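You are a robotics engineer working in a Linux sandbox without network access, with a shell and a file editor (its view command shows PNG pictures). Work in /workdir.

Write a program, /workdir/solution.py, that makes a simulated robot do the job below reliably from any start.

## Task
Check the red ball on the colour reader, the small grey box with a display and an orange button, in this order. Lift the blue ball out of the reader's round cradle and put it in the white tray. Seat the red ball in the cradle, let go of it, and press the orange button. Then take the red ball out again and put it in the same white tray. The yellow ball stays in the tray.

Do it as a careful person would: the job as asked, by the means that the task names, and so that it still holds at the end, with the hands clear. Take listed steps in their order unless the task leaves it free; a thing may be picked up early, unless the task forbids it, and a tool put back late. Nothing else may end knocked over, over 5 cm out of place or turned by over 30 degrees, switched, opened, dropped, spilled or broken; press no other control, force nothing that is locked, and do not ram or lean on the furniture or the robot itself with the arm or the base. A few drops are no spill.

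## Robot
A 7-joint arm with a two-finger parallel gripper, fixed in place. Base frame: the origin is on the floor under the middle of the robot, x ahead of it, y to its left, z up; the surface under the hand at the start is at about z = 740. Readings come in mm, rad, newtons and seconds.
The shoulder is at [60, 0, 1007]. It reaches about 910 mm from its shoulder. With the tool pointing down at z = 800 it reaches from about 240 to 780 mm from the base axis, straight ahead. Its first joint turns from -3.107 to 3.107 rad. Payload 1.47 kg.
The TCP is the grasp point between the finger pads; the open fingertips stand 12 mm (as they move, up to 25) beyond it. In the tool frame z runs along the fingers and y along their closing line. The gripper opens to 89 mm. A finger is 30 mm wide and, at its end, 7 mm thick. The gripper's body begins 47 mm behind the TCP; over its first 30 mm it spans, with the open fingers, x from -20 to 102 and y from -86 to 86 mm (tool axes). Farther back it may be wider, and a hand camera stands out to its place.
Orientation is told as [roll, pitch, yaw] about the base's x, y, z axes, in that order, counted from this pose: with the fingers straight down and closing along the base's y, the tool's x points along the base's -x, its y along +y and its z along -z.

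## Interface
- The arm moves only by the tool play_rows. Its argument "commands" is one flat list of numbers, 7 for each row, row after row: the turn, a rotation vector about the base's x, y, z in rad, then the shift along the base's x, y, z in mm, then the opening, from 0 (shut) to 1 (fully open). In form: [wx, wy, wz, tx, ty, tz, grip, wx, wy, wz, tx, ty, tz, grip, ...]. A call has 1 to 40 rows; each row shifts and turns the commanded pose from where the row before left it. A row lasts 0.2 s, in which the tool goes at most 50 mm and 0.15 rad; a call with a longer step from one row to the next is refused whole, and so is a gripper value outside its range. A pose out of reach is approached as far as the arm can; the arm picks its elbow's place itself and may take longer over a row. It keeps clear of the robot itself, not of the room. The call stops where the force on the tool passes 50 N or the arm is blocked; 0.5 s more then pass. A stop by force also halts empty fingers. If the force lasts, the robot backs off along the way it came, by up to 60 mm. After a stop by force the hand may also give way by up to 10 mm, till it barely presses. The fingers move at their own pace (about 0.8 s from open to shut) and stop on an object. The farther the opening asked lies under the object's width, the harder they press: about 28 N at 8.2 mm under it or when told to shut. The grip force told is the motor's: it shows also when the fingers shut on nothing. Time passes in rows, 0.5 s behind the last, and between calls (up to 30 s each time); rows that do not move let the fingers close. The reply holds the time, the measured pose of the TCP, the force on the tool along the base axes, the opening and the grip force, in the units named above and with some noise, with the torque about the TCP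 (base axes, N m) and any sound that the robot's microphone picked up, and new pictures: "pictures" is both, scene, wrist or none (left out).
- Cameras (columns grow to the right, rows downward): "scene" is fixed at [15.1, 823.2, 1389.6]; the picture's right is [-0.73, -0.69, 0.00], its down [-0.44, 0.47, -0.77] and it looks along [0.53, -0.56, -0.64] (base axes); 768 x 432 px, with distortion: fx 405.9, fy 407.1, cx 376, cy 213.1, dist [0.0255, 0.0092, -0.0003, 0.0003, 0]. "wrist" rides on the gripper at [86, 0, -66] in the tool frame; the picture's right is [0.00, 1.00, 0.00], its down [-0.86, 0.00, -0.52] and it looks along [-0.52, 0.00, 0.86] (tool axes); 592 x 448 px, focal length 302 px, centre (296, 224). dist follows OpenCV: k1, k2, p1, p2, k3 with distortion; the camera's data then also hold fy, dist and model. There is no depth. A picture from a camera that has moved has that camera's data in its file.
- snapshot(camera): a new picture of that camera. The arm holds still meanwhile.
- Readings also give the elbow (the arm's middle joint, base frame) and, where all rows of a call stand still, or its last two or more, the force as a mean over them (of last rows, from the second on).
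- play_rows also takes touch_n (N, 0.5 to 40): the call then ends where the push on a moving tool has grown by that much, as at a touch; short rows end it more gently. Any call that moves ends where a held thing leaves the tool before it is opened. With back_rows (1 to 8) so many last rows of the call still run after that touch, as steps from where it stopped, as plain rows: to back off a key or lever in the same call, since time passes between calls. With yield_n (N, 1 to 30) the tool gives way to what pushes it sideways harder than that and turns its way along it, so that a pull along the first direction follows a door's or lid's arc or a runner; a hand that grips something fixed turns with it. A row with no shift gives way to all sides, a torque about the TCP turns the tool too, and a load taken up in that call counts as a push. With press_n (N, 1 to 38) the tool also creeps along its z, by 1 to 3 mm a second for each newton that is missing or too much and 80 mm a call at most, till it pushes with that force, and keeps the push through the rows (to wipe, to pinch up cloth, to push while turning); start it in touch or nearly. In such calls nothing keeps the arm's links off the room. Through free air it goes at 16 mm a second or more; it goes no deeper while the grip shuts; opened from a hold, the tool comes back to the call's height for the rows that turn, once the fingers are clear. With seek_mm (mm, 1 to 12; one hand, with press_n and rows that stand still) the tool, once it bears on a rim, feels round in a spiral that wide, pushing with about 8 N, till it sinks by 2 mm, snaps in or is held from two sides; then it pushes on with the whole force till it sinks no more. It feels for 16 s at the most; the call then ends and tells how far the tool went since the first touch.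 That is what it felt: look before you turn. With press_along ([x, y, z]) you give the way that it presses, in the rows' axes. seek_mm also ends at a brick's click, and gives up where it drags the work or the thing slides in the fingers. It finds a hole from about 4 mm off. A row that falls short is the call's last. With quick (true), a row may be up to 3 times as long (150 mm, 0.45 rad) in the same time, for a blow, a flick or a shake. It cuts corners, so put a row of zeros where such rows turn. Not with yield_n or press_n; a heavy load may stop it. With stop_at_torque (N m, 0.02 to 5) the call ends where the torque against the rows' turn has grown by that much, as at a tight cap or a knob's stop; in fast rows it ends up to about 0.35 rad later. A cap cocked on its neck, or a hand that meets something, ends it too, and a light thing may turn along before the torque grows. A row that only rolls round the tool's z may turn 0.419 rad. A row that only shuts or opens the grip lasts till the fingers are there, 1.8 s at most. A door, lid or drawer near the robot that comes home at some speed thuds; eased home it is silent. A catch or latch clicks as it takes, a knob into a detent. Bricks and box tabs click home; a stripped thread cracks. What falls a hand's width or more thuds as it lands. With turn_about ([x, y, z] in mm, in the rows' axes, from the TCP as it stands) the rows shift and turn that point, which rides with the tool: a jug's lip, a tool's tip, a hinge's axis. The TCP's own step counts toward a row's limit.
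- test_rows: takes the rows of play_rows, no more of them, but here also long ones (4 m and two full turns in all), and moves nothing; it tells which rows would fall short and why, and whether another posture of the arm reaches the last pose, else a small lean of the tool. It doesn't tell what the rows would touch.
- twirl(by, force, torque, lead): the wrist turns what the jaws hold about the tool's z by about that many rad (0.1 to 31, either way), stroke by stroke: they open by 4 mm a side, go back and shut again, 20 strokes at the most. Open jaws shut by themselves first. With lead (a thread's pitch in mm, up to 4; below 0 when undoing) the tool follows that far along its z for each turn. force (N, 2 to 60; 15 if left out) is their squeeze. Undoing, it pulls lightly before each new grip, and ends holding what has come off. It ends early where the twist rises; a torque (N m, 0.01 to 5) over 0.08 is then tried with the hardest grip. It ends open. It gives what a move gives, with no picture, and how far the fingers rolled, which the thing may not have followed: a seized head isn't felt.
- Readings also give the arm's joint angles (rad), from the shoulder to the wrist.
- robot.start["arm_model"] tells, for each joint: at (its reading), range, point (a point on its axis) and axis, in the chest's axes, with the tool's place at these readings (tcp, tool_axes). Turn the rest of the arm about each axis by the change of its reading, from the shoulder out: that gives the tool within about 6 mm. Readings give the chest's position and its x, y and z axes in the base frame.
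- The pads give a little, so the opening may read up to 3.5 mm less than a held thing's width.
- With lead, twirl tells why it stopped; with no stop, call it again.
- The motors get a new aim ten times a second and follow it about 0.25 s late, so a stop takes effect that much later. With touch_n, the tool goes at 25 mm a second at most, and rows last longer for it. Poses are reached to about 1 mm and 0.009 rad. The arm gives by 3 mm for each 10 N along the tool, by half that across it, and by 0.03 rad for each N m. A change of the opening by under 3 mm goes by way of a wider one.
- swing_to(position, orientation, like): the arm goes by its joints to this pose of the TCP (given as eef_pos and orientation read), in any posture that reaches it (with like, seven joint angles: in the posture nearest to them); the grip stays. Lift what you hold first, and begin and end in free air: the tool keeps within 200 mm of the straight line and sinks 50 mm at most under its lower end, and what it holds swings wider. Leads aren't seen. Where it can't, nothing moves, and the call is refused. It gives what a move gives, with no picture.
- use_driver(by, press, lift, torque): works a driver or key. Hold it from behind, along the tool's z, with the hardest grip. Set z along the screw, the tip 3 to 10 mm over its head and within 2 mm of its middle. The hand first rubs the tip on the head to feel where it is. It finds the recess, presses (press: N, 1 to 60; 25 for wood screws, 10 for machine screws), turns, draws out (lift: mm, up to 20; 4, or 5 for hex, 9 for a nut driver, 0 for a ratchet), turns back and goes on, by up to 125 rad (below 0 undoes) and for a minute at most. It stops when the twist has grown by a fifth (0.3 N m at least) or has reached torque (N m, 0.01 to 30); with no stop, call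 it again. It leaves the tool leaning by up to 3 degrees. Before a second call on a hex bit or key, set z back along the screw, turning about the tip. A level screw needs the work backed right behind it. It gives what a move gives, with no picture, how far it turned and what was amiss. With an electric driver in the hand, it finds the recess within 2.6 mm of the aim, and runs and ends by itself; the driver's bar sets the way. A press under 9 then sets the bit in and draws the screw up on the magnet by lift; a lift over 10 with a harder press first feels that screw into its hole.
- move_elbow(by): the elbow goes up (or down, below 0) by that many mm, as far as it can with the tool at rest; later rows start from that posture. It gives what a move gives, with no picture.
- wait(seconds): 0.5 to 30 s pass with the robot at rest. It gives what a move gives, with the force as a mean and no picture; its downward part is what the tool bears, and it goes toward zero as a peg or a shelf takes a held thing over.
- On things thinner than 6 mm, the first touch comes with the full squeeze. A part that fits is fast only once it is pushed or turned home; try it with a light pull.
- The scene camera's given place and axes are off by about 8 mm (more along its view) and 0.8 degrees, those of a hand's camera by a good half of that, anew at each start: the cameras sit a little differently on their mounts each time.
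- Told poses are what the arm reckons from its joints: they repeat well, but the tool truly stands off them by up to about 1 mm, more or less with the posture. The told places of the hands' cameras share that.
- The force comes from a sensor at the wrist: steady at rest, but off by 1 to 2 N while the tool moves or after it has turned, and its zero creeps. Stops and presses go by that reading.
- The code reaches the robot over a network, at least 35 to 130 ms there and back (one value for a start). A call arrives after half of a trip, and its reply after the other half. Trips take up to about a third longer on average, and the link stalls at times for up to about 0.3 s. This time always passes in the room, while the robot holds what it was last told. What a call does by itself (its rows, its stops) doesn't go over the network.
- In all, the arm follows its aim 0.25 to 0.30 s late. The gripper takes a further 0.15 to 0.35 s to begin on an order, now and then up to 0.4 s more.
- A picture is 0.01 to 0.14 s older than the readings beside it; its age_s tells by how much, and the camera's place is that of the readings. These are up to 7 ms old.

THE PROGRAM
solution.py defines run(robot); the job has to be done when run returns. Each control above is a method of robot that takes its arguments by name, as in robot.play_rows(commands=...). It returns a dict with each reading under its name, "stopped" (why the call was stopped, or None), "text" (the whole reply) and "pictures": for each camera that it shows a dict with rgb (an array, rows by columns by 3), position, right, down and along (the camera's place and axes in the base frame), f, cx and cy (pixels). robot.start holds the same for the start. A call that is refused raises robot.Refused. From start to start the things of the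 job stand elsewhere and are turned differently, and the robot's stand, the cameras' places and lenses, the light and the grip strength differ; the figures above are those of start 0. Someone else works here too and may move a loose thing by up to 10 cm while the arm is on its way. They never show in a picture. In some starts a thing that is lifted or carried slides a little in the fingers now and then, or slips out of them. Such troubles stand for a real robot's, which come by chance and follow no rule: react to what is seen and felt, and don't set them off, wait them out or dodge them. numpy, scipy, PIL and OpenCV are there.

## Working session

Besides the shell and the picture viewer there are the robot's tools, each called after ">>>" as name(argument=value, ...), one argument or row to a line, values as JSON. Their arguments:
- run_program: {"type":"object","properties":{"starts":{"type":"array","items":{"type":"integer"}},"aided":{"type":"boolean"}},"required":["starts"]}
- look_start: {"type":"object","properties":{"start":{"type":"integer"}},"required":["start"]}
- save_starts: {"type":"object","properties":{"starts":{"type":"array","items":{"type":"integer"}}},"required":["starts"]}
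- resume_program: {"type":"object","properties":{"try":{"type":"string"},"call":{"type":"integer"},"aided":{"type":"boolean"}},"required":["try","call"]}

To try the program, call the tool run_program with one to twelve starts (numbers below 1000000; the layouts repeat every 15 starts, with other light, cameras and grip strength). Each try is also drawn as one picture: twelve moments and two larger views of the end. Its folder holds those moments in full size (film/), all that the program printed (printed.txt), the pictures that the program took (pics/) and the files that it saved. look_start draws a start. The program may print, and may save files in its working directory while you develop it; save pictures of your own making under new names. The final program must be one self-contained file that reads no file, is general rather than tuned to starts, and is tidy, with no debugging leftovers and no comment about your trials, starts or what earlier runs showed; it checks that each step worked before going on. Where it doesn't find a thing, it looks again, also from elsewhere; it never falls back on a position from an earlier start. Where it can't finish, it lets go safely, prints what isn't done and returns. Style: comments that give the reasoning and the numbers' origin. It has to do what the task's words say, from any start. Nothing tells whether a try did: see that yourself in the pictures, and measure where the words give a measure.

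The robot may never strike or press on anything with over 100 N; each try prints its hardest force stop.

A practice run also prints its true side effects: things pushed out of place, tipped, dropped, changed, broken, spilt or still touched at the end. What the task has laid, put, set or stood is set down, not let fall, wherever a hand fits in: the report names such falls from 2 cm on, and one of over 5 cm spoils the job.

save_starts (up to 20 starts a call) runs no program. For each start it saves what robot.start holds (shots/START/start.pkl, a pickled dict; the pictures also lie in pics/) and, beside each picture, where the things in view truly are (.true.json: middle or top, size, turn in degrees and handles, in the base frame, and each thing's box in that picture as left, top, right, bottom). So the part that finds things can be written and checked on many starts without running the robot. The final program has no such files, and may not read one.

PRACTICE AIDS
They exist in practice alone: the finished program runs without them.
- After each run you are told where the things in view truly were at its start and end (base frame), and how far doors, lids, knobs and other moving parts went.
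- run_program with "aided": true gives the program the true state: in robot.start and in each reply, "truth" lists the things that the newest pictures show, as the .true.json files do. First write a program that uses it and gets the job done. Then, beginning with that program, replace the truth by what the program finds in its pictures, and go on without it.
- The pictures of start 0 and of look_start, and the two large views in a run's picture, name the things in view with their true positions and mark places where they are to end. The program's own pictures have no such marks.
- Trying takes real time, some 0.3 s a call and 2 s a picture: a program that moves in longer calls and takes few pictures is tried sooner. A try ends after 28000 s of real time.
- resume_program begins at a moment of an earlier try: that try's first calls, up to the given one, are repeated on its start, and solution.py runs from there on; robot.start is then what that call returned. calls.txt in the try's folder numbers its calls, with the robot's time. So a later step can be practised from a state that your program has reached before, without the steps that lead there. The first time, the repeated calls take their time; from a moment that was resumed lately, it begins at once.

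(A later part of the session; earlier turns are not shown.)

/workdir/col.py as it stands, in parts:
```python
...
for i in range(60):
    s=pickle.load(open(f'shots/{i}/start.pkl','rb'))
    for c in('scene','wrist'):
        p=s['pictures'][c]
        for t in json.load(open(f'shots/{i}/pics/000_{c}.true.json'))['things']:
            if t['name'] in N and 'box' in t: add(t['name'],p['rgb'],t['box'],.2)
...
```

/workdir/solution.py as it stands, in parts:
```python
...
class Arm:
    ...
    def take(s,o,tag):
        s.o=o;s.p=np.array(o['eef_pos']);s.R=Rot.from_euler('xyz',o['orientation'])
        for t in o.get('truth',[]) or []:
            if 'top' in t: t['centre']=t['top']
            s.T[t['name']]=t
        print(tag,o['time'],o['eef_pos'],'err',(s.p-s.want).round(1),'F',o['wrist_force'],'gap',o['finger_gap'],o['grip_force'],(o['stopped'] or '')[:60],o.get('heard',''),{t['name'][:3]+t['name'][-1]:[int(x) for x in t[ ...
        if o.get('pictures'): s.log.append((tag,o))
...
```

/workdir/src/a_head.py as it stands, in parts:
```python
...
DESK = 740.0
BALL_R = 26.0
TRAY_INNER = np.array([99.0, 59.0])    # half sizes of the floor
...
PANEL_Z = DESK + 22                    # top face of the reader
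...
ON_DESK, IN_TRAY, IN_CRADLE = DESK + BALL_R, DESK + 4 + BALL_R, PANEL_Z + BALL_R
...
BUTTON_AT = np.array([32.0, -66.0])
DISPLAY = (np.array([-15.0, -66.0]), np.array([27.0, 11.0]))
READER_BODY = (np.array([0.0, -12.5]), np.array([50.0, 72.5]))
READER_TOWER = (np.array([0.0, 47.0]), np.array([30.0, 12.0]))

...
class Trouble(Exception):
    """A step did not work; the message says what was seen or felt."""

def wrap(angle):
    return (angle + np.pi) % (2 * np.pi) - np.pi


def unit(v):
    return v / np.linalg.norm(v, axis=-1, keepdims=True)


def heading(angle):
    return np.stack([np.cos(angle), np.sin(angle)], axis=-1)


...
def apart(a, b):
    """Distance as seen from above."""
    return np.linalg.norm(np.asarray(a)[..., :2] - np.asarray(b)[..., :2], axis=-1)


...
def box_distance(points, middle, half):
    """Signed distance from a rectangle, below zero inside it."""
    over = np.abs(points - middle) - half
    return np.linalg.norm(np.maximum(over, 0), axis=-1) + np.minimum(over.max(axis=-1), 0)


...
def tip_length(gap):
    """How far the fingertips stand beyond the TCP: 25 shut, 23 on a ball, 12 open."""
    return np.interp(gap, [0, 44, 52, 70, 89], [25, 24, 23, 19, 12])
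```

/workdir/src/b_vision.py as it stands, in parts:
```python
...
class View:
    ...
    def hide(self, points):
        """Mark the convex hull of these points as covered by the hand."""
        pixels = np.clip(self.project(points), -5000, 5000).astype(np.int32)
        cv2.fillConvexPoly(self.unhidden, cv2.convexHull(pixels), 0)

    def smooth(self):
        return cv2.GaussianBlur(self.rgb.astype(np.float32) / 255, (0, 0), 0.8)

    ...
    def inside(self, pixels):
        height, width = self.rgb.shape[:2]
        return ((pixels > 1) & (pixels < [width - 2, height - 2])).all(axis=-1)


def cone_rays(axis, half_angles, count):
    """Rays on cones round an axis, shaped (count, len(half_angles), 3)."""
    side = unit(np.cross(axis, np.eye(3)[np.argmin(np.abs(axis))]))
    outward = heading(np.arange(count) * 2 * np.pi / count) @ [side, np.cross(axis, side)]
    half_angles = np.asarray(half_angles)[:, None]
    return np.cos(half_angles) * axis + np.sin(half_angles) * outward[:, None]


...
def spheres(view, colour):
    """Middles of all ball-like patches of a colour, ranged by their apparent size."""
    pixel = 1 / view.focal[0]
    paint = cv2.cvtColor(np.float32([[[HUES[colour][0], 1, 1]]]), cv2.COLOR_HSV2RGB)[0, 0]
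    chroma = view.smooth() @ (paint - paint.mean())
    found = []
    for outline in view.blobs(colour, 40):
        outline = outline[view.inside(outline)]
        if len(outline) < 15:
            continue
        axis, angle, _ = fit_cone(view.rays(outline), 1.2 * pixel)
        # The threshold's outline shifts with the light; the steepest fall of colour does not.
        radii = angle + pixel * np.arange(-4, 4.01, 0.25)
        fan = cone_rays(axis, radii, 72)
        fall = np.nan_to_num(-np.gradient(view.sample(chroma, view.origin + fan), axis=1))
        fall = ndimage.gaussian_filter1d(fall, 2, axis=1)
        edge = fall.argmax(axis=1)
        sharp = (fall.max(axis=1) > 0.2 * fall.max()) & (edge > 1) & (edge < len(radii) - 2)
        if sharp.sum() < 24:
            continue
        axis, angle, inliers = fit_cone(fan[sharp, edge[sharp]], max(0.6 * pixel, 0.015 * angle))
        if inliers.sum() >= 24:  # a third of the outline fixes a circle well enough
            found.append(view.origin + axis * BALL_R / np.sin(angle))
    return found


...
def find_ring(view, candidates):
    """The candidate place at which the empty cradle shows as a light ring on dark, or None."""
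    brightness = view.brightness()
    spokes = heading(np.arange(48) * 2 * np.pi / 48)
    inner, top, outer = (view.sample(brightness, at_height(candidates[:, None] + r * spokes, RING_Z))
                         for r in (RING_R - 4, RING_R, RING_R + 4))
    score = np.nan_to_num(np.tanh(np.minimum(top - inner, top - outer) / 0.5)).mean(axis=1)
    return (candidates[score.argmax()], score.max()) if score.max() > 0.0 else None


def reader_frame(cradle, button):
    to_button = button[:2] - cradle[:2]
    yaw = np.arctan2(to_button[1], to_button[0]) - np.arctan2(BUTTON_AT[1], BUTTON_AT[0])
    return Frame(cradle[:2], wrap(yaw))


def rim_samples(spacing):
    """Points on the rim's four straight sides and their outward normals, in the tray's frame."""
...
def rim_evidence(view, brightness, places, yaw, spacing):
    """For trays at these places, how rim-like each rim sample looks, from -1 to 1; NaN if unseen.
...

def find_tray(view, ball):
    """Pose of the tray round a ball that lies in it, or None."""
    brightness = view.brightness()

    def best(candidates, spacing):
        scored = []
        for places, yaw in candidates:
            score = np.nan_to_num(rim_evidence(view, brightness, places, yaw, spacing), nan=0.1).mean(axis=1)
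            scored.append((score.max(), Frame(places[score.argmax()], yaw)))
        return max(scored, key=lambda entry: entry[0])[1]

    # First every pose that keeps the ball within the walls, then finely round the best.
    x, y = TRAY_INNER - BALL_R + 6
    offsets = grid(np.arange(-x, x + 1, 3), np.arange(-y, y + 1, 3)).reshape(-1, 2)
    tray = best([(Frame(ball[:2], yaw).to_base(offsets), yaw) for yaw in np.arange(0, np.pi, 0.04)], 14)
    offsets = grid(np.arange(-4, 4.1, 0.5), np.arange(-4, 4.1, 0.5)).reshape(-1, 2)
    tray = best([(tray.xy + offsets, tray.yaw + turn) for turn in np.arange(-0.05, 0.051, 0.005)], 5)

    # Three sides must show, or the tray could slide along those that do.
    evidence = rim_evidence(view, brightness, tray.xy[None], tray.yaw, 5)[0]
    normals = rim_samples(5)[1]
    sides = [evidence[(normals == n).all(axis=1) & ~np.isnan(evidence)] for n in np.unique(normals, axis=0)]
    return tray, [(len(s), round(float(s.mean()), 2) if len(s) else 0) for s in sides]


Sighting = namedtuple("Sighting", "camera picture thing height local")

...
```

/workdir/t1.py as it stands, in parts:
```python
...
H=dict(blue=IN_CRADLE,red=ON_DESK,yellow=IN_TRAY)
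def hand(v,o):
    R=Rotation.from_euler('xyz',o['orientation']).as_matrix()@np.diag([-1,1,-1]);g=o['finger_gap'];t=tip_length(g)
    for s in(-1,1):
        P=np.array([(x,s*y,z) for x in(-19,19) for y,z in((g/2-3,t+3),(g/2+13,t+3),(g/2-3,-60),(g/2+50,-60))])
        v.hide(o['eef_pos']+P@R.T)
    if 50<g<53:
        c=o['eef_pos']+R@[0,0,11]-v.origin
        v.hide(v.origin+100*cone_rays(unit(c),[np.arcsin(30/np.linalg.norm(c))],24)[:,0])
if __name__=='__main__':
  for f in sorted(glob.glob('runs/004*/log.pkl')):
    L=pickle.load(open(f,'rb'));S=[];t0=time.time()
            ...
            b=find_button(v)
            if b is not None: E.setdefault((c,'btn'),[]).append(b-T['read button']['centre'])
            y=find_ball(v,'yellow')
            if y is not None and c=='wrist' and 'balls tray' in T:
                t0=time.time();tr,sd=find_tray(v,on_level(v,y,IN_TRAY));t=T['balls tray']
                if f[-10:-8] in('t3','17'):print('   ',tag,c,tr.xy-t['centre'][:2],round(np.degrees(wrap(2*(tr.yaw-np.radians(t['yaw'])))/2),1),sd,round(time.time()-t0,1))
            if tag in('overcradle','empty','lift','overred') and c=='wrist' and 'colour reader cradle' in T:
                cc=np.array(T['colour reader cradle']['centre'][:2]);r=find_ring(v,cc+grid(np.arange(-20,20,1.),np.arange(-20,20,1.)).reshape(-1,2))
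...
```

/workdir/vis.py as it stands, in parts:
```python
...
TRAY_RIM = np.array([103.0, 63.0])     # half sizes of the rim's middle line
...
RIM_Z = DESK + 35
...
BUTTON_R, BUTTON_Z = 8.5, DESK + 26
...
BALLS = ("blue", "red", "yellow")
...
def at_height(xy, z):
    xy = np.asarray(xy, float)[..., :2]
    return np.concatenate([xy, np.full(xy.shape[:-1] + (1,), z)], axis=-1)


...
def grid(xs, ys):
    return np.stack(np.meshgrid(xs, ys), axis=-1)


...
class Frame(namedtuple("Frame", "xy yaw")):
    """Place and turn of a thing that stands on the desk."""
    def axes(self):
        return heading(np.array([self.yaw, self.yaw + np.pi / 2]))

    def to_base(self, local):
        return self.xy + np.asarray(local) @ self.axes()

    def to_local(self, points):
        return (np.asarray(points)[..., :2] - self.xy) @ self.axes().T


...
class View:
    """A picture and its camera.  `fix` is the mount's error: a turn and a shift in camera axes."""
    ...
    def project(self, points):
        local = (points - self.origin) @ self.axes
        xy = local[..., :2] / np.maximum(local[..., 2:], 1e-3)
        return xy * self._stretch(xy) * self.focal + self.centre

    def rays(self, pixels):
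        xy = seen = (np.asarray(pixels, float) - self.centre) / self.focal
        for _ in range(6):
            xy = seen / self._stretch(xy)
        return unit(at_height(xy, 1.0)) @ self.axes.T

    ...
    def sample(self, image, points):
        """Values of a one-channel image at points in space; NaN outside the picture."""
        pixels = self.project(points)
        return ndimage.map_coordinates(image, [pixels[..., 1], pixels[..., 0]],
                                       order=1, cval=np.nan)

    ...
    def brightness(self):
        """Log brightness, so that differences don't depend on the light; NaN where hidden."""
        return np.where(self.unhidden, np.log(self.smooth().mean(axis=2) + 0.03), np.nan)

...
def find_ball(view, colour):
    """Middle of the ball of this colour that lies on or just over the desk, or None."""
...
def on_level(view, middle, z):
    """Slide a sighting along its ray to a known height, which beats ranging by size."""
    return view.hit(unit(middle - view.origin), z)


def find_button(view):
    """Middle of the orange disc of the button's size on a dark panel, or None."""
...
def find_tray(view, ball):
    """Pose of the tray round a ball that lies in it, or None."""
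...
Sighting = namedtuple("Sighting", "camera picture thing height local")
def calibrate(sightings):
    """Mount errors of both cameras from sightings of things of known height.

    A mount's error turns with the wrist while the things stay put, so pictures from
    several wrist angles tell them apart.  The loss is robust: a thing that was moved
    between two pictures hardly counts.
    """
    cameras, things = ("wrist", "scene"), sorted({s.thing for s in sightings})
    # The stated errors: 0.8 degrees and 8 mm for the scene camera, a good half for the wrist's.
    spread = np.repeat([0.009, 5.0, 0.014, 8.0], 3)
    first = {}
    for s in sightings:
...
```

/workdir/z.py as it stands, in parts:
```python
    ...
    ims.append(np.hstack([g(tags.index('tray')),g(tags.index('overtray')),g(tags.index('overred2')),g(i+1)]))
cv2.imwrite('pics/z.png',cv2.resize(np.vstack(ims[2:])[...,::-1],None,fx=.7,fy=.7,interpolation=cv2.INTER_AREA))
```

```bash
cd /workdir; cat > t2.py <<'E'
import pickle,glob,json
import vis
from vis import *
from t1 import H,hand
ims=[];disp=[];V=[]
for f in sorted(glob.glob('runs/004*/log.pkl'))+['runs/003_start0/log.pkl']:
    L=pickle.load(open(f,'rb'));S=[]
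    for tag,o in L[:5]:
        for c,p in o['pictures'].items():
            v=View(p,np.zeros(6))
            for n in(*BALLS,'button'):
                m=find_button(v) if n=='button' else find_ball(v,n)
                if m is not None: S.append(Sighting(c,p,n,H.get(n,BUTTON_Z-1),(m-v.origin)@v.axes))
    fx=calibrate(S);tags=[t for t,o in L]
    def rect(i,xs,ys,z):
        o=L[i][1];v=View(o['pictures']['wrist'],fx['wrist']);T={t['name']:t for t in o['truth']};c=T['colour reader cradle']
        fr=Frame(np.array(c['top'][:2]),np.radians(c['yaw']));px=v.project(at_height(fr.to_base(grid(xs,ys)),z+c['top'][2]-762)).astype(np.float32)
        return cv2.remap(v.rgb,px[...,0],px[...,1],1)
    i=tags.index('press')
    disp.append(np.hstack([rect(j,np.arange(-50,20,.25),np.arange(-50,-82,-.25),762) for j in(i-2,i,i+1)]))
    if '003' in f: continue
    o=L[3][1];v=View(o['pictures']['wrist'],fx['wrist']);hand(v,o);V.append((v,find_tray(v,on_level(v,find_ball(v,'yellow'),770))[0]))
    if len(ims)<2: ims.append(rect(4,np.arange(-60,60,.375),np.arange(90,-30,-.375),815))
for v,tr in V:
    b=v.brightness();out=[]
    for ax in(0,1):
        pk=[]
        for s in(-1,1):
            d=np.arange(-8,8,.25)+TRAY_RIM[ax];g=grid(s*d,np.arange(-40,40,2.))
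            pk.append(d[np.nanmean(v.sample(b,at_height(tr.to_base(g if ax==0 else g[...,::-1]),RIM_Z)),0).argmax()])
        out.append(pk)
    print(out)
cv2.imwrite('pics/z.png',np.hstack([np.vstack(disp),np.vstack(ims)])[...,::-1])
# monitor corners from start pictures, in the reader frame
def ray(i,uv):
    s=pickle.load(open(f'shots/{i}/start.pkl','rb'));v=View(s['pictures']['scene'],np.zeros(6))
    c=[t for t in json.load(open(f'shots/{i}/pics/000_scene.true.json'))['things'] if t['name']=='colour reader cradle'][0]
    fr=Frame(np.array(c['top'][:2]),-np.pi/4);r=v.rays(np.array(uv))
    return np.r_[fr.to_local(v.origin),v.origin[2]],np.r_[r[:2]@fr.axes().T,r[2]]
def tri(obs):
    A=0;b=0
    for i,uv in obs:
        o,r=ray(i,uv);M=np.eye(3)-np.outer(r,r);A=A+M;b=b+M@o
    return np.linalg.solve(A,b).round()
print('monitor top left',tri([(0,(92,38)),(8,(32,40)),(2,(652,15))]))
print('monitor bottom left',tri([(0,(178,220)),(8,(135,200)),(4,(463,85)),(7,(487,85))]))
print('monitor bottom right',tri([(0,(233,105)),(8,(237,85)),(4,(700,175)),(7,(720,178)),(11,(255,95))]))
print('lean kb bottom left',tri([(0,(168,288)),(8,(135,254)),(4,(472,160)),(7,(498,148)),(11,(118,268))]))
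print('lean kb bottom right',tri([(0,(247,165)),(8,(254,145)),(4,(658,278)),(7,(675,278)),(11,(267,160))]))
E
python3 t2.py
```

```text
[[np.float64(103.0), np.float64(103.0)], [np.float64(63.0), np.float64(63.75)]]
[[np.float64(103.75), np.float64(103.0)], [np.float64(63.0), np.float64(63.75)]]
[[np.float64(103.5), np.float64(103.5)], [np.float64(62.5), np.float64(63.25)]]
[[np.float64(102.5), np.float64(103.5)], [np.float64(63.75), np.float64(70.75)]]
monitor top left [-235.  329. 1235.]
monitor bottom left [-228.  318.  941.]
monitor bottom right [200. 329. 958.]
lean kb bottom left [-234.  383.  775.]
lean kb bottom right [202. 324. 781.]
```

View /workdir/pics/z.png

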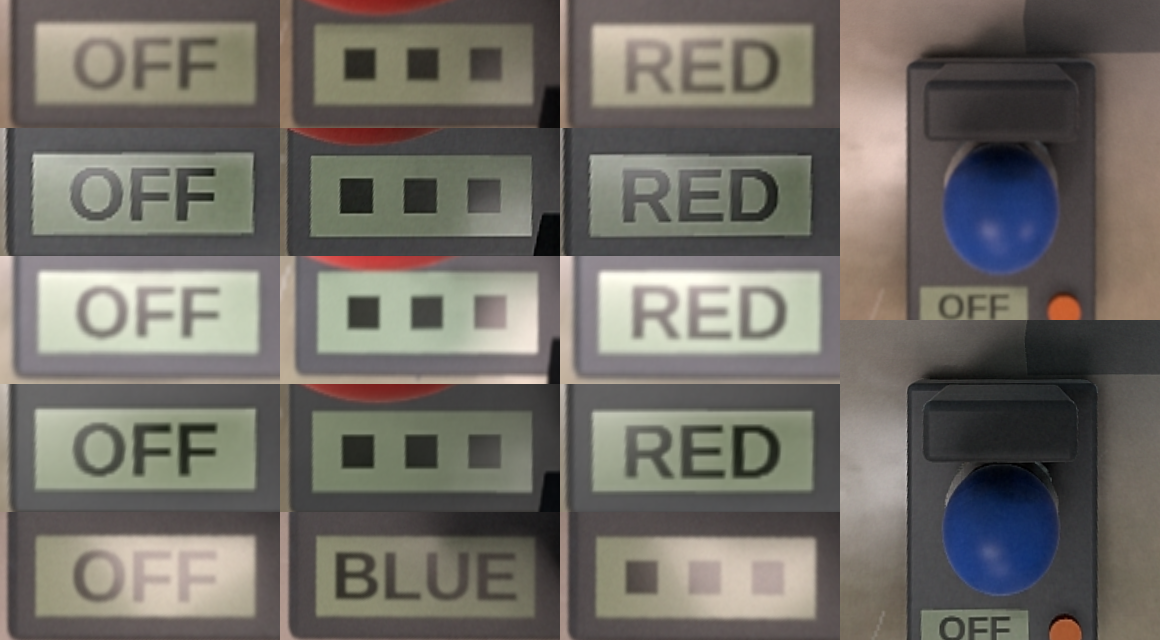

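```bash
cd /workdir; python3 - <<'E'
s=open('src/a_head.py').read()
s=s.replace("DISPLAY = (np.array([-15.0, -66.0]), np.array([27.0, 11.0]))","DISPLAY = (np.array([-14.0, -66.0]), np.array([27.5, 10.0]))")
s=s.replace("(np.array([0.0, 47.0]), np.array([30.0, 12.0]))","(np.array([0.0, 48.5]), np.array([29.0, 11.5]))")
open('src/a_head.py','w').write(s)
s=open('src/b_vision.py').read()
s=s.replace("""        if inliers.sum() >= 24:  # a third of the outline fixes a circle well enough
            found.append(view.origin + axis * BALL_R / np.sin(angle))
""","""        angle += 0.35 * pixel  # the colour pales at the ball's limb, so its fall lies just inside
        encloses = np.mean(view.rays(outline) @ axis > np.cos(1.05 * angle + 1.5 * pixel)) > 0.8
        if encloses and inliers.sum() >= 24:  # a third of the outline fixes a circle well enough
            found.append(view.origin + axis * BALL_R / np.sin(angle))
""")
s=s.replace("""    return (candidates[score.argmax()], score.max()) if score.max() > 0.0 else None
""","""    # A ring half hidden by the tower scores about 0.4, anything else under 0.1.
    return candidates[score.argmax()] if score.max() > 0.2 else None
""")
s=s.replace('''def reader_frame(cradle, button):
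''','''def reader_frame(cradle, button):
    """The reader's pose, anchored on the button since a ball has 3 mm of play in the cradle."""
''').replace("    return Frame(cradle[:2], wrap(yaw))\n",'''    return Frame(Frame(button[:2], yaw).to_base(-BUTTON_AT), wrap(yaw))


def lettering(word):
    """Dark-on-light pattern of what the display can show, at 2 pixels to the mm."""
    if word == "busy":  # three squares of 8 mm
        ink = np.pad(np.tile(np.repeat([1, 0, 1, 0, 1], 16), (16, 1)), ((5, 6), (0, 0)))
    else:               # letters 13.5 mm high and 2 mm apart
        letters = []
        for letter in word:
            canvas = cv2.putText(np.zeros((120, 120), np.uint8), letter, (15, 100),
                                 cv2.FONT_HERSHEY_SIMPLEX, 3, 1, 14)
            x, y, w, h = cv2.boundingRect(canvas)
            width = {"O": 26, "F": 19}.get(letter, 23)
            letters += [cv2.resize(canvas[y:y + h, x:x + w], (width, 27)), np.zeros((27, 4))]
        ink = np.hstack(letters[:-1])
    return cv2.GaussianBlur(-np.pad(ink, 3).astype(np.float32), (0, 0), 1.2)


def read_display(view, reader):
    """What the display shows: "OFF", "busy", "RED", or None if it can't be read."""
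    middle, (x, y) = DISPLAY[0], DISPLAY[1] + 4
    points = reader.to_base(middle + grid(np.arange(-x, x, 0.5), np.arange(y, -y, -0.5)))
    patch = np.nan_to_num(view.sample(view.brightness(), at_height(points, PANEL_Z))).astype(np.float32)
    patch = -cv2.morphologyEx(patch, cv2.MORPH_BLACKHAT, np.ones((1, 25), np.uint8))  # evens out glare
    scores = {word: cv2.matchTemplate(patch, lettering(word), cv2.TM_CCOEFF_NORMED).max()
              for word in ("OFF", "busy", "RED")}
    word = max(scores, key=scores.get)
    read_display.scores = scores  #DEV
    return word if scores[word] > 0.65 else None
''')
a=s.index("def find_tray(view, ball):");b=s.index("Sighting = ")
s=s[:a]+'''def best_rim(view, brightness, candidates, spacing):
    """The most rim-like of some (places, yaw) candidates; unseen parts count as nearly nothing."""
    scored = []
    for places, yaw in candidates:
        evidence = rim_evidence(view, brightness, places, yaw, spacing)
        score = np.nan_to_num(evidence, nan=0.1).mean(axis=1)
        scored.append((score.max(), Frame(places[score.argmax()], yaw)))
    return max(scored, key=lambda entry: entry[0])[1]


def confirm_tray(view, tray, sides_needed):
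    """The tray's exact pose if it stands within 5 mm of the given one, else None."""
    brightness = view.brightness()
    places = tray.xy + grid(np.arange(-5, 5.1), np.arange(-5, 5.1)).reshape(-1, 2)
    turns = np.arange(-0.05, 0.051, 0.01)
    tray = best_rim(view, brightness, [(places, tray.yaw + turn) for turn in turns], 5)

    # A side shows if 25 mm of it are in view.  Real sides score 0.4 to 1, bare desk under 0.2.
    evidence = rim_evidence(view, brightness, tray.xy[None], tray.yaw, 5)[0]
    normals, seen = rim_samples(5)[1], ~np.isnan(evidence)
    sides = []
    for normal in np.unique(normals, axis=0):
        part = evidence[seen & (normals == normal).all(axis=1)]
        if len(part) >= 5 and part.mean() > 0.3:
            sides.append(normal)
    cornered = len(sides) >= sides_needed and np.abs(sides).any(axis=0).all()
    return tray if cornered and evidence[seen].mean() > 0.45 else None


def find_tray(view, ball):
    """Pose of the tray round a ball that lies in it, or None."""
    x, y = TRAY_INNER - BALL_R + 6  # every pose that keeps the ball within the walls
    offsets = grid(np.arange(-x, x + 1, 3), np.arange(-y, y + 1, 3)).reshape(-1, 2)
    candidates = [(Frame(ball[:2], yaw).to_base(offsets), yaw) for yaw in np.arange(0, np.pi, 0.04)]
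    # Two sides would not tell the tray's length from its width.
    return confirm_tray(view, best_rim(view, view.brightness(), candidates, 14), sides_needed=3)


'''+s[b:]
open('src/b_vision.py','w').write(s)
E
cat > src/c_arm.py <<'E'
# ---------------------------------------------------------------- moving

SHOULDER = np.array([60.0, 0.0, 1007.0])
FINGERS_DOWN = np.diag([-1.0, 1.0, -1.0])  # the tool's axes at orientation zero
CAMERA_OUT = 102.0       # how far the hand's camera stands out sideways
MAX_ROLL = 2.6           # the last joint ends at 3.05; the rest allows for a swung elbow
FINGER_HALF = np.array([15.0, 6.0])  # half width, and half thickness just behind the tip

# The cradle's ring is as wide as a ball and ends 16 mm under its middle.  With the TCP
# 11 mm over that middle the tips stay 4 mm above the ring instead of clamping the reader.
GRIP_DEPTH = 11.0
OPEN_GAP = 72.0          # 10 mm of room on either side of a ball
RELEASE_GAP = 64.0       # narrower, for the tray's walls
GRIP_GAP = 42.0          # 10 mm under the ball's width gives the full squeeze
HELD_GAPS = (46.0, 53.3)  # a ball reads 51.6, or less near the tips; the ring reads 54.8

CARRY_Z = DESK + 125     # a held ball clears the 75 mm tower by 13
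LOOK_Z = DESK + 150      # the hand's camera sees a ball with all that is near it
SURVEY_Z = DESK + 220    # it sees the whole tray


def bearing(place):
    return np.arctan2(place[1] - SHOULDER[1], place[0] - SHOULDER[0])


def lean_at(place):
    """The least outward lean of the tool that brings a place within easy reach.

    By the arm model the wrist lies 247 behind the TCP and 76 towards the base, and
    gets 649 from the shoulder; 625 keeps the elbow a little bent.
    """
    leans = np.arange(0, 0.8, 0.004)
    out = apart(place, SHOULDER) - 247 * np.sin(leans) - 76 * np.cos(leans)
    up = place[2] - SHOULDER[2] + 247 * np.cos(leans) - 76 * np.sin(leans)
    return leans[np.argmin(np.maximum(np.hypot(out, up), 625))]


def tool_axes(place, facing):
    """The tool's axes at a place.  `facing` is the direction in which its camera stands out."""
    lean = Rotation.from_rotvec(lean_at(place) * at_height(heading(bearing(place) - np.pi / 2), 0))
    return (lean * Rotation.from_euler("z", facing + np.pi)).as_matrix() @ FINGERS_DOWN


def tcp_for(point, facing, offset):
    """The TCP's place that puts `offset` (tool axes) on a point.  The lean depends on the result."""
    place = point
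    for _ in range(4):
        place = point - tool_axes(place, facing) @ offset
    return place


def facings_at(place):
    """All facings that the last joint allows; it is centred with the camera away from the base."""
    return bearing(place) + np.linspace(-MAX_ROLL, MAX_ROLL, 105)


class Arm:
    """Straight moves in terms of place and facing, and pictures with corrected cameras."""

    def __init__(self, robot):
        self.robot = robot
        self.fixes = {"wrist": np.zeros(6), "scene": np.zeros(6)}
        self._note(robot.start)
        self.asked_gap = min(self.gap, 89.0)
        # The facing is kept unwrapped, so that no turn runs through the last joint's stop.
        rough = bearing(self.place) - robot.start["joint angles"][6]
        self.facing = rough + wrap(self._measured_facing() - rough)

    def _note(self, reply):
        self.reply = reply
        self.pictures = dict(reply.get("pictures") or {})
        self.place = np.array(reply["eef_pos"], float)
        self.axes = Rotation.from_euler("xyz", reply["orientation"]).as_matrix() @ FINGERS_DOWN
        self.gap = reply["finger_gap"]

    def _measured_facing(self):
        return np.arctan2(self.axes[1, 0], self.axes[0, 0])

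    @property
    def holding(self):
        return self.asked_gap == GRIP_GAP and HELD_GAPS[0] < self.gap < HELD_GAPS[1]

    def view(self, camera):
        """A picture taken since the last move, with the hand and its load masked out."""
        if camera not in self.pictures:
            self.pictures[camera] = self.robot.snapshot(camera=camera)["pictures"][camera]
        view = View(self.pictures[camera], self.fixes[camera])
        if camera == "wrist":
            inner, tip = self.gap / 2 - 3, tip_length(self.gap) + 3  # 3 mm of margin
            profile = ((inner, tip), (inner + 16, tip), (inner, -60), (inner + 53, -60))
            for side in (-1, 1):
                finger = np.array([(x, side * y, z) for x in (-19, 19) for y, z in profile])
                view.hide(self.place + finger @ self.axes.T)
            if self.holding:
                to_ball = self.place + GRIP_DEPTH * self.axes[:, 2] - view.origin
                angle = np.arcsin((BALL_R + 4) / np.linalg.norm(to_ball))
                view.hide(view.origin + cone_rays(unit(to_ball), [angle], 24)[:, 0])
        return view

    def _rows(self, target, facing, fractions):
        """Rows that pass through these fractions of the straight way to a pose."""
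        rows, place, axes = [], self.place, self.axes
        for t in fractions:
            next_place = self.place + t * (target - self.place)
            next_axes = tool_axes(next_place, self.facing + t * (facing - self.facing))
            turn = Rotation.from_matrix(next_axes @ axes.T).as_rotvec()
            pieces = int(np.linalg.norm(turn) / 0.149) + 1  # a row may turn 0.15 at most
            rows += [np.concatenate([turn, next_place - place]) / pieces] * pieces
            place, axes = next_place, next_axes
        return rows

    def _play(self, rows, **options):
        """Run rows, 40 to a call; tells why they were stopped, or None."""
        for first in range(0, len(rows), 40):
            commands = [float(x) for row in rows[first:first + 40] for x in (*row, self.asked_gap / 89)]
            try:
                self._note(self.robot.play_rows(commands=commands, **options))
            except self.robot.Refused as refusal:
                raise Trouble(f"a move was refused ({refusal})") from refusal
            if self.reply["stopped"]:
                break
        rough = bearing(self.place) - self.reply["joint angles"][6]
        self.facing = rough + wrap(self._measured_facing() - rough)
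        return self.reply["stopped"]

    def move(self, target, facing=None):
        """Go straight through free air, easing in and out; more slowly with a ball."""
        facing = self.facing if facing is None else facing
        loaded = self.holding
        step = 22 if loaded else 40
        count = int(1.3 * max(np.linalg.norm(target - self.place) / step, abs(facing - self.facing) / 0.13)) + 2
        speeds = np.minimum(np.minimum(np.arange(count) + 1, count - np.arange(count)), max(1, 0.22 * count))
        stopped = self._play(self._rows(target, facing, np.cumsum(speeds) / speeds.sum()))
        if loaded and not self.holding:
            raise Trouble("the ball slipped out of the fingers")
        if stopped or np.linalg.norm(target - self.place) > 8:
            raise Trouble(f"a move ended early ({stopped or 'out of reach'})")

    def rise(self, z):
        if self.place[2] < z - 5:
            self.move(at_height(self.place, z))

    def travel(self, target, facing=None):
        """Go somewhere above everything on the working part of the desk."""
        self.rise(CARRY_Z)
        self.move(target, facing)

    def feel(self, target, force, slow=0.0, back_off=0.0):
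        """Go straight until a touch of that force; tells whether there was one.

        The last `slow` mm are run at 7 mm/s, so that the arm's lag of 0.3 s adds only 2 mm.
        After a touch the tool goes up by `back_off` in the same call.
        """
        loaded = self.holding
        length = np.linalg.norm(target - self.place)
        fast = max(length - slow, 1.0)
        marks = np.concatenate([np.linspace(0, fast, int(fast / 20) + 2)[1:], np.arange(fast, length, 1.4)[1:]])
        rows, options = self._rows(target, self.facing, marks / length), {"touch_n": force}
        if back_off:
            rows.append([0, 0, 0, 0, 0, back_off])
            options["back_rows"] = 1
        stopped = self._play(rows, **options)
        if loaded and not self.holding:
            raise Trouble("the ball slipped out of the fingers")
        return bool(stopped)

    def fingers(self, gap):
        if gap != self.asked_gap:
            self.asked_gap = gap
            self._play([np.zeros(6)] * 2)

    def wait(self, seconds):
        self._note(self.robot.wait(seconds=seconds))


E
cat > src/d_job.py <<'E'
# ---------------------------------------------------------------- planning

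def finger_clearance(points, middle, facing, gap):
    """Distance, seen from above, from points to the space that the fingers sweep beside a ball."""
    local = np.abs(Frame(np.zeros(2), facing).to_local(points - middle))
    outer = gap / 2 + 2 * FINGER_HALF[1]
    return box_distance(local, [0, (outer + BALL_R) / 2], [FINGER_HALF[0], (outer - BALL_R) / 2])


def room_in_tray(spots, facings, balls):
    """Least gap that a ball and the opening fingers keep from the walls and from other balls.

    All in the tray's frame.  Gives the walls' part shaped (facing, spot) and the balls'
    part shaped (facing, spot, ball).
    """
    corner = np.array([FINGER_HALF[0], RELEASE_GAP / 2 + 2 * FINGER_HALF[1]])
    to_walls, to_balls = [], []
    for facing in facings:
        extent = np.maximum(corner @ np.abs(Frame(np.zeros(2), facing).axes()), BALL_R)
        to_walls.append((TRAY_INNER - np.abs(spots) - extent).min(axis=1))
        to_fingers = finger_clearance(balls, spots[:, None], facing, RELEASE_GAP)
        to_balls.append(np.minimum(to_fingers, apart(balls, spots[:, None]) - BALL_R) - BALL_R)
    return np.array(to_walls), np.array(to_balls)


# ---------------------------------------------------------------- the job

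class Job:
    def __init__(self, robot):
        self.arm = Arm(robot)
        self.balls = {}        # colour -> middle, as last seen
        self.reader = None
        self.tray = None
        self.desk = None       # the reader's first pose; its y points to the back of the desk
        self.taken_from = None  # where the ball in the hand lay

    # ---- knowing where things are

    def in_tray(self, place):
        return self.tray is not None and box_distance(self.tray.to_local(place), 0, TRAY_INNER) < -15

    def on_reader(self, place):
        return self.reader is not None and box_distance(self.reader.to_local(place), *READER_BODY) < 0

    def sight(self, view, colour):
        """Note and return where a resting ball shows in a picture; None if it doesn't."""
        middle = find_ball(view, colour)
        if middle is None:
            return None
        if np.linalg.norm(middle - view.origin) < 300:  # near enough to trust the size to 6 mm
            raised = middle[2] > (IN_TRAY + IN_CRADLE) / 2
        else:
            raised = self.on_reader(on_level(view, middle, IN_CRADLE))
        if raised:
            z = IN_CRADLE
        elif colour == "yellow" or self.in_tray(on_level(view, middle, IN_TRAY)):
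            z = IN_TRAY
        else:
            z = ON_DESK
        self.balls[colour] = on_level(view, middle, z)
        return self.balls[colour]

    def awkwardness(self, place, facings):
        """Cost of each facing at a place, on the scale of mm of clearance given up."""
        cost = 0.5 * np.abs(facings - self.arm.facing)
        # A leaning tool dips what is on its near side: the camera may sink 15 mm, a finger 8.
        roll, dip = facings - bearing(place), np.sin(lean_at(place))
        cost += 2 * np.maximum(-CAMERA_OUT * dip * np.cos(roll) - 15, 0)
        cost += 4 * np.maximum(45 * dip * np.abs(np.sin(roll)) - 8, 0)
        if self.desk is not None:
            # The screens begin some 300 mm behind the reader; the camera is turned away from them.
            behind = self.desk.to_local(place[:2] + CAMERA_OUT * heading(facings))[:, 1]
            cost += 0.2 * np.maximum(behind - 230, 0)
        return cost

    def look_from(self, place, z):
        """A wrist picture from above a place."""
        target = at_height(place, z)
        facings = facings_at(target)
        self.arm.travel(target, facings[self.awkwardness(target, facings).argmin()])
        return self.arm.view("wrist")

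    def views(self, colour):
        """Pictures in which to look for a ball: from here, from above its last place, then all round."""
        yield self.arm.view("wrist")
        yield self.arm.view("scene")
        if colour in self.balls:
            for back, z in ((30, SURVEY_Z), (90, SURVEY_Z + 60)):
                place = self.balls[colour]
                yield self.look_from(place[:2] - back * heading(bearing(place)), z)
                yield self.arm.view("scene")
        # Arcs near the robot, where the air is free: first looking outward, then sideways.
        side = np.copysign(1, self.arm.facing - bearing(self.arm.place))
        for radius, roll, angles in ((400, MAX_ROLL, (0.6, 1.3, -0.1)), (520, 1.2, (0.1, 0.6, 1.1, 1.5))):
            for angle in angles:
                place = SHOULDER[:2] + radius * heading(angle)
                self.arm.travel(at_height(place, SURVEY_Z + 80), angle + side * roll)
                yield self.arm.view("wrist")
                yield self.arm.view("scene")

    def locate_ball(self, colour):
        for view in self.views(colour):
            if self.sight(view, colour) is not None:
                return
        raise Missing(f"the {colour} ball is nowhere to be seen")

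    def locate_tray(self):
        """The yellow ball stays in the tray and so marks it."""
        for view in self.views("yellow"):
            yellow = self.sight(view, "yellow")
            tray = None if yellow is None else find_tray(view, yellow)
            if tray is not None:
                self.update_tray(view, tray)
                return
        raise Missing("the tray is nowhere to be seen")

    def update_tray(self, view, tray):
        """Take over a new pose of the tray.  Its balls went with it, unless the picture knows better."""
        if self.tray is not None:
            tray = Frame(tray.xy, self.tray.yaw + wrap(2 * (tray.yaw - self.tray.yaw)) / 2)
        contents = {colour: self.tray.to_local(place) for colour, place in self.balls.items() if self.in_tray(place)}
        self.tray = tray
        for colour, local in contents.items():
            self.balls[colour] = at_height(tray.to_base(local), IN_TRAY)
        for colour in list(self.balls):
            self.sight(view, colour)

    def seated(self, view, colour):
        """Whether the picture shows this ball in the cradle; if so the reader's pose is renewed."""
        ball, button = self.sight(view, colour), find_button(view)
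        if ball is None or button is None or ball[2] != IN_CRADLE:
            return False
        reader = reader_frame(ball, button)
        if abs(apart(ball, button) - np.linalg.norm(BUTTON_AT)) > 7:
            return False
        # A ball elsewhere on the panel could be as far from the button, but the display
        # would then not lie where this pose puts it.
        unmoved = self.reader is not None and apart(reader.xy, self.reader.xy) < 7
        if not unmoved and read_display(view, reader) is None:
            return False
        self.reader = reader
        return True

    def locate_empty_cradle(self):
        """Find the button, then the ring at its known distance from it."""
        spokes = heading(np.arange(0, 2 * np.pi, 0.015))
        circle = np.concatenate([(np.linalg.norm(BUTTON_AT) + d) * spokes for d in np.arange(-4, 4.1)])
        for view in self.views("cradle"):
            button = find_button(view)
            ring = None if button is None else find_ring(view, button[:2] + circle)
            if ring is not None:
                self.reader = reader_frame(ring, button)
                return
        raise Missing("the reader's empty cradle is nowhere to be seen")

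    def survey(self):
        """Calibrate the cameras over the reader, then find the reader and the tray."""
        arm = self.arm
        pictures = [(camera, arm.view(camera)) for camera in ("scene", "wrist")]
        self.locate_ball("blue")
        side = np.copysign(1, arm.facing - bearing(arm.place))
        for roll, z in ((2.4, SURVEY_Z), (1.2, SURVEY_Z + 30), (0.0, LOOK_Z)):
            place = self.balls["blue"]
            arm.travel(at_height(place, z), bearing(place) + side * roll)
            pictures.append(("wrist", arm.view("wrist")))
            if self.sight(pictures[-1][1], "blue") is None:
                raise Trouble("the blue ball is no longer where it was seen")

        sightings = []
        for camera, view in pictures:
            for thing, z in (("blue", IN_CRADLE), ("red", ON_DESK), ("yellow", IN_TRAY), ("button", BUTTON_Z - 1)):
                middle = find_button(view) if thing == "button" else find_ball(view, thing)
                if middle is not None:
                    sightings.append(Sighting(camera, view.picture, thing, z, (middle - view.origin) @ view.axes))
        arm.fixes = calibrate(sightings)
        for camera, view in pictures:
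            for colour in BALLS:
                self.sight(View(view.picture, arm.fixes[camera]), colour)

        if not self.seated(arm.view("wrist"), "blue"):
            raise Trouble("the reader doesn't show under the blue ball")
        self.desk = self.reader
        if "yellow" in self.balls:
            place = self.balls["yellow"]
            self.look_from(place[:2] - 30 * heading(bearing(place)), SURVEY_Z)
        self.locate_tray()

    # ---- choosing how to grip and where to put

    def facing_at_reader(self):
        """Fingers closing across the reader, the only way that clears the tower."""
        place = at_height(self.reader.xy, IN_CRADLE)
        facings = bearing(place) + wrap(self.reader.yaw + np.array([1, -1]) * np.pi / 2 - bearing(place))
        return facings[np.abs(facings - bearing(place)).argmin()]

    def facing_for_grip(self, view, colour):
        """The facing at which the fingers stay clearest of whatever lies round a loose ball."""
        ball = self.balls[colour]
        points = ball[:2] + grid(np.arange(-84, 85, 3), np.arange(-84, 85, 3)).reshape(-1, 2)

        # Keyboards, mice and leads are under 0.3 times as bright as the desk; flat tape
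        # and shadows are over 0.5 times.  They are sampled at half a keyboard's height.
        raised = at_height(points, DESK + 10)
        value = view.sample(np.where(view.unhidden, view.smooth().max(axis=2), np.nan), raised)
        off_axis = np.linalg.norm(np.cross(unit(raised - view.origin), ball - view.origin), axis=1)
        value[off_axis < BALL_R + 3] = np.nan
        weight = np.nan_to_num(np.clip((0.5 - value / np.nanpercentile(value, 75)) / 0.2, 0, 1))

        # Known things count more.  The tower is padded as it reaches up to the fingers' links.
        solid = box_distance(self.reader.to_local(points), *READER_BODY) < 0
        solid |= box_distance(self.reader.to_local(points), *READER_TOWER) < 20
        solid |= np.abs(box_distance(self.tray.to_local(points), 0, TRAY_RIM)) < 4
        for other, place in self.balls.items():
            if other != colour:
                solid |= apart(points, place) < BALL_R
        weight[solid] = 3

        facings = facings_at(ball)
        crowding = [weight @ np.maximum(15 - finger_clearance(points, ball[:2], facing, OPEN_GAP), 0) ** 2
                    for facing in facings]
        return facings[(np.sqrt(crowding) / 3 + self.awkwardness(ball, facings)).argmin()]

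    def spot_in_tray(self, leave_room):
        """Place and facing with the most room in the tray, for a further ball too if asked."""
        x, y = TRAY_INNER - BALL_R - 3
        spots = grid(np.arange(-x, x + 1, 5), np.arange(-y, y + 1, 5)).reshape(-1, 2)
        facings = facings_at(self.tray.xy)[::3]
        lying = np.array([self.tray.to_local(p) for p in self.balls.values() if self.in_tray(p)]).reshape(-1, 2)
        to_walls, to_balls = room_in_tray(spots, facings - self.tray.yaw, lying)
        room = np.minimum(to_walls, to_balls.min(axis=2, initial=np.inf))
        merit = room
        if leave_room:
            to_this = room_in_tray(spots, facings - self.tray.yaw, spots)[1]
            merit = np.minimum(room, np.minimum(room[..., None], to_this).max(axis=(0, 1)))
        places = at_height(self.tray.to_base(spots), IN_TRAY)
        cost = np.array([self.awkwardness(place, facings) for place in places]).T
        # 12 mm of room is ample, and under 3 mm something might touch.
        score = np.minimum(merit, 12) + 10 * np.minimum(room - 3, 0) - cost
        f, s = np.unravel_index(score.argmax(), score.shape)
        return places[s], facings[f]

    # ---- handling a ball

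    def pick(self, colour):
        """Take a ball from wherever it lies now."""
        arm = self.arm
        if arm.holding:
            return
        arm.fingers(OPEN_GAP)
        for _ in range(8):
            if colour not in self.balls:
                self.locate_ball(colour)
            expected = self.balls[colour]
            if self.on_reader(expected):
                arm.travel(at_height(expected, LOOK_Z), self.facing_at_reader())
            else:
                self.look_from(expected, LOOK_Z)
            view = arm.view("wrist")
            ball = self.sight(view, colour)
            if ball is None or apart(ball, expected) > 25:
                self.locate_ball(colour)
                continue
            facing = self.facing_at_reader() if self.seated(view, colour) else self.facing_for_grip(view, colour)

            # A last look with the tips 20 mm over the ball shows that it still lies there at rest.
            arm.move(tcp_for(ball, facing, [0, 0, BALL_R + tip_length(OPEN_GAP) + 20]), facing)
            again = self.sight(arm.view("wrist"), colour)
            if again is not None and apart(again, ball) < 5:
                break
        else:
            raise Trouble(f"the {colour} ball doesn't stay put")

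        if arm.feel(tcp_for(again, facing, [0, 0, GRIP_DEPTH]), force=4):
            raise Trouble(f"a finger met something on the way down to the {colour} ball")
        arm.fingers(GRIP_GAP)
        if not arm.holding:
            gap = arm.gap
            arm.fingers(OPEN_GAP)
            raise Trouble(f"the fingers shut to {gap:.0f} mm, which is not a ball")
        self.taken_from = self.balls.pop(colour)
        arm.rise(CARRY_Z)

    def offset_in_hand(self, colour):
        """The held ball's middle in tool axes, measured because it may have slid."""
        nominal = np.array([0, 0, GRIP_DEPTH])
        for middle in spheres(self.arm.view("wrist"), colour):
            offset = (middle - self.arm.place) @ self.arm.axes
            if np.linalg.norm(offset - nominal) < 25:
                return offset * [1, 0, 1]  # the fingers centre it along their closing line
        return nominal

    def set_down(self, colour, place):
        """Lower the held ball until it bears at the expected height, let go and rise."""
        arm = self.arm
        target = tcp_for(place, arm.facing, self.offset_in_hand(colour))
        if apart(target, arm.place) > 3:
            arm.move(at_height(target, arm.place[2]))
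        touched = arm.feel(target - [0, 0, 8], force=3, slow=18)
        high = arm.place[2] - target[2]
        if not touched or high > 6:
            raise Trouble(f"the {colour} ball bears {high:.0f} mm too high" if touched
                          else f"the {colour} ball met no support")
        arm.fingers(RELEASE_GAP)
        self.balls[colour] = place
        arm.rise(LOOK_Z)

    def check_tray(self):
        """Renew the tray and its balls from a picture; tells whether it stood where it was known."""
        view = self.arm.view("wrist")
        tray = confirm_tray(view, self.tray, sides_needed=2)
        if tray is None:
            self.locate_tray()
        else:
            self.update_tray(view, tray)
        return tray is not None

    # ---- the steps

    def put_in_tray(self, colour):
        arm = self.arm
        if colour in self.balls and self.in_tray(self.balls[colour]):
            self.look_from(self.tray.xy, LOOK_Z)
        else:
            self.pick(colour)
            for _ in range(6):
                place, facing = self.spot_in_tray(leave_room=colour == "blue")
                arm.travel(at_height(tcp_for(place, facing, [0, 0, GRIP_DEPTH]), CARRY_Z), facing)
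                before = dict(self.balls)
                if self.check_tray() and all(apart(p, before[c]) < 5 for c, p in self.balls.items() if self.in_tray(p)):
                    break
            else:
                raise Trouble("the tray doesn't stay put")
            self.set_down(colour, place)
        self.check_tray()
        self.locate_ball(colour)
        if not self.in_tray(self.balls[colour]):
            raise Trouble(f"the {colour} ball doesn't lie in the tray")

    def seat_red(self):
        arm = self.arm
        self.pick("red")
        near = grid(np.arange(-8, 8.1, 0.5), np.arange(-8, 8.1, 0.5)).reshape(-1, 2)
        for _ in range(4):
            arm.travel(at_height(self.reader.xy, CARRY_Z), self.facing_at_reader())
            ring = find_ring(arm.view("wrist"), self.reader.xy + near)
            if ring is not None:
                break
            self.locate_empty_cradle()
        else:
            raise Trouble("the cradle doesn't show under the hand")
        self.set_down("red", at_height(ring, IN_CRADLE))
        if not self.seated(arm.view("wrist"), "red"):
            raise Trouble("the red ball doesn't sit in the cradle")

    def press_button(self):
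        """Press once with shut fingers, and leave the ball alone until the reader has answered."""
        arm = self.arm
        arm.rise(CARRY_Z)
        arm.fingers(0.0)
        for _ in range(4):
            button, facing = at_height(self.reader.to_base(BUTTON_AT), BUTTON_Z), self.facing_at_reader()
            arm.travel(at_height(button, CARRY_Z), facing)
            if not self.seated(arm.view("wrist"), "red"):
                self.locate_ball("red")
                if not self.seated(self.look_from(self.balls["red"], LOOK_Z), "red"):
                    self.seat_red()
                    arm.fingers(0.0)
            elif apart(self.reader.to_base(BUTTON_AT), button) < 5:
                break
        else:
            raise Trouble("the reader doesn't stay put")

        # The button travels 2 mm and clicks at under 6 N; 8 mm allow for the arm's give.
        button = at_height(self.reader.to_base(BUTTON_AT), BUTTON_Z - 8)
        arm.feel(tcp_for(button, facing, [0, 0, tip_length(0)]), force=7, slow=16, back_off=20)
        clicked = "click" in str(arm.reply.get("heard"))
        arm.rise(CARRY_Z)
        for _ in range(4):
            arm.wait(1.0)
            view = arm.view("wrist")
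            shown = read_display(view, self.reader) if self.seated(view, "red") else None
            if shown == "RED":
                print("The reader shows RED.")
                return
        if shown is not None or not clicked:
            raise Trouble(f"after the press the display shows {shown or 'nothing legible'}")
        print("The button clicked, but the display could not be read.")

    def check_result(self):
        """With the hand high above it, see all three balls in the tray."""
        self.look_from(self.tray.xy - 30 * heading(bearing(self.tray.xy)), SURVEY_Z)
        self.check_tray()
        for colour in BALLS:
            self.locate_ball(colour)
            if not self.in_tray(self.balls[colour]):
                self.put_in_tray(colour)
                raise Trouble(f"the {colour} ball had left the tray")

    # ---- running them

    def attempt(self, step, tries=6):
        """Run a step, and after trouble run it again from a fresh look."""
        for left in reversed(range(tries)):
            try:
                return step()
            except Trouble as trouble:
                if not left:
                    raise
                print(f"Trying again: {trouble}.")

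    def let_go_safely(self):
        """Set a ball that is still held down where it was taken, and lift the hand clear."""
        arm = self.arm
        try:
            if arm.holding:
                arm.travel(at_height(self.taken_from, CARRY_Z))
                arm.feel(at_height(self.taken_from, ON_DESK), force=3, slow=40)
                arm.fingers(RELEASE_GAP)
            arm.rise(LOOK_Z)
        except Trouble as trouble:
            print(f"While clearing the hand: {trouble}.")


def run(robot):
    job = Job(robot)
    steps = [("find the reader and the tray", job.survey),
             ("put the blue ball in the tray", lambda: job.put_in_tray("blue")),
             ("seat the red ball in the cradle", job.seat_red),
             ("press the orange button", job.press_button),
             ("put the red ball in the tray", lambda: job.put_in_tray("red")),
             ("see all three balls in the tray", job.check_result)]
    for index, (name, step) in enumerate(steps):
        try:
            job.attempt(step)
        except (Trouble, Missing) as reason:
            job.let_go_safely()
            print(f"Stopped: {reason}. Not done: " + "; ".join(name for name, _ in steps[index:]) + ".")
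            return
    print("Done: the red ball was checked and lies in the tray with the blue and the yellow one.")
E
python3 - <<'E'
s=open('/workdir/src/a_head.py').read()
s=s.replace('''def wrap(angle):''','''class Missing(Exception):
    """A thing was not found from any viewpoint, so that trying again is no use."""


def wrap(angle):''')
open('/workdir/src/a_head.py','w').write(s)
s=open('/workdir/src/d_job.py').read()
s=s.replace('''    def views(self, colour):
        """Pictures in which to look for a ball: from here, from above its last place, then all round."""
''','''    def views(self, last_place):
        """Pictures in which to look for a thing: from here, from above its last place, then all round.

        `last_place` is a function, because each picture may bring a better guess.
        """
''').replace('''        if colour in self.balls:
            for back, z in ((30, SURVEY_Z), (90, SURVEY_Z + 60)):
                place = self.balls[colour]
''','''        for back, z in ((30, SURVEY_Z), (90, SURVEY_Z + 60)):
            place = last_place()
            if place is not None:
''').replace('self.views(colour)','self.views(lambda: self.balls.get(colour))').replace('self.views("yellow")','self.views(lambda: self.balls.get("yellow"))').replace('self.views("cradle")','self.views(lambda: self.reader.xy)')
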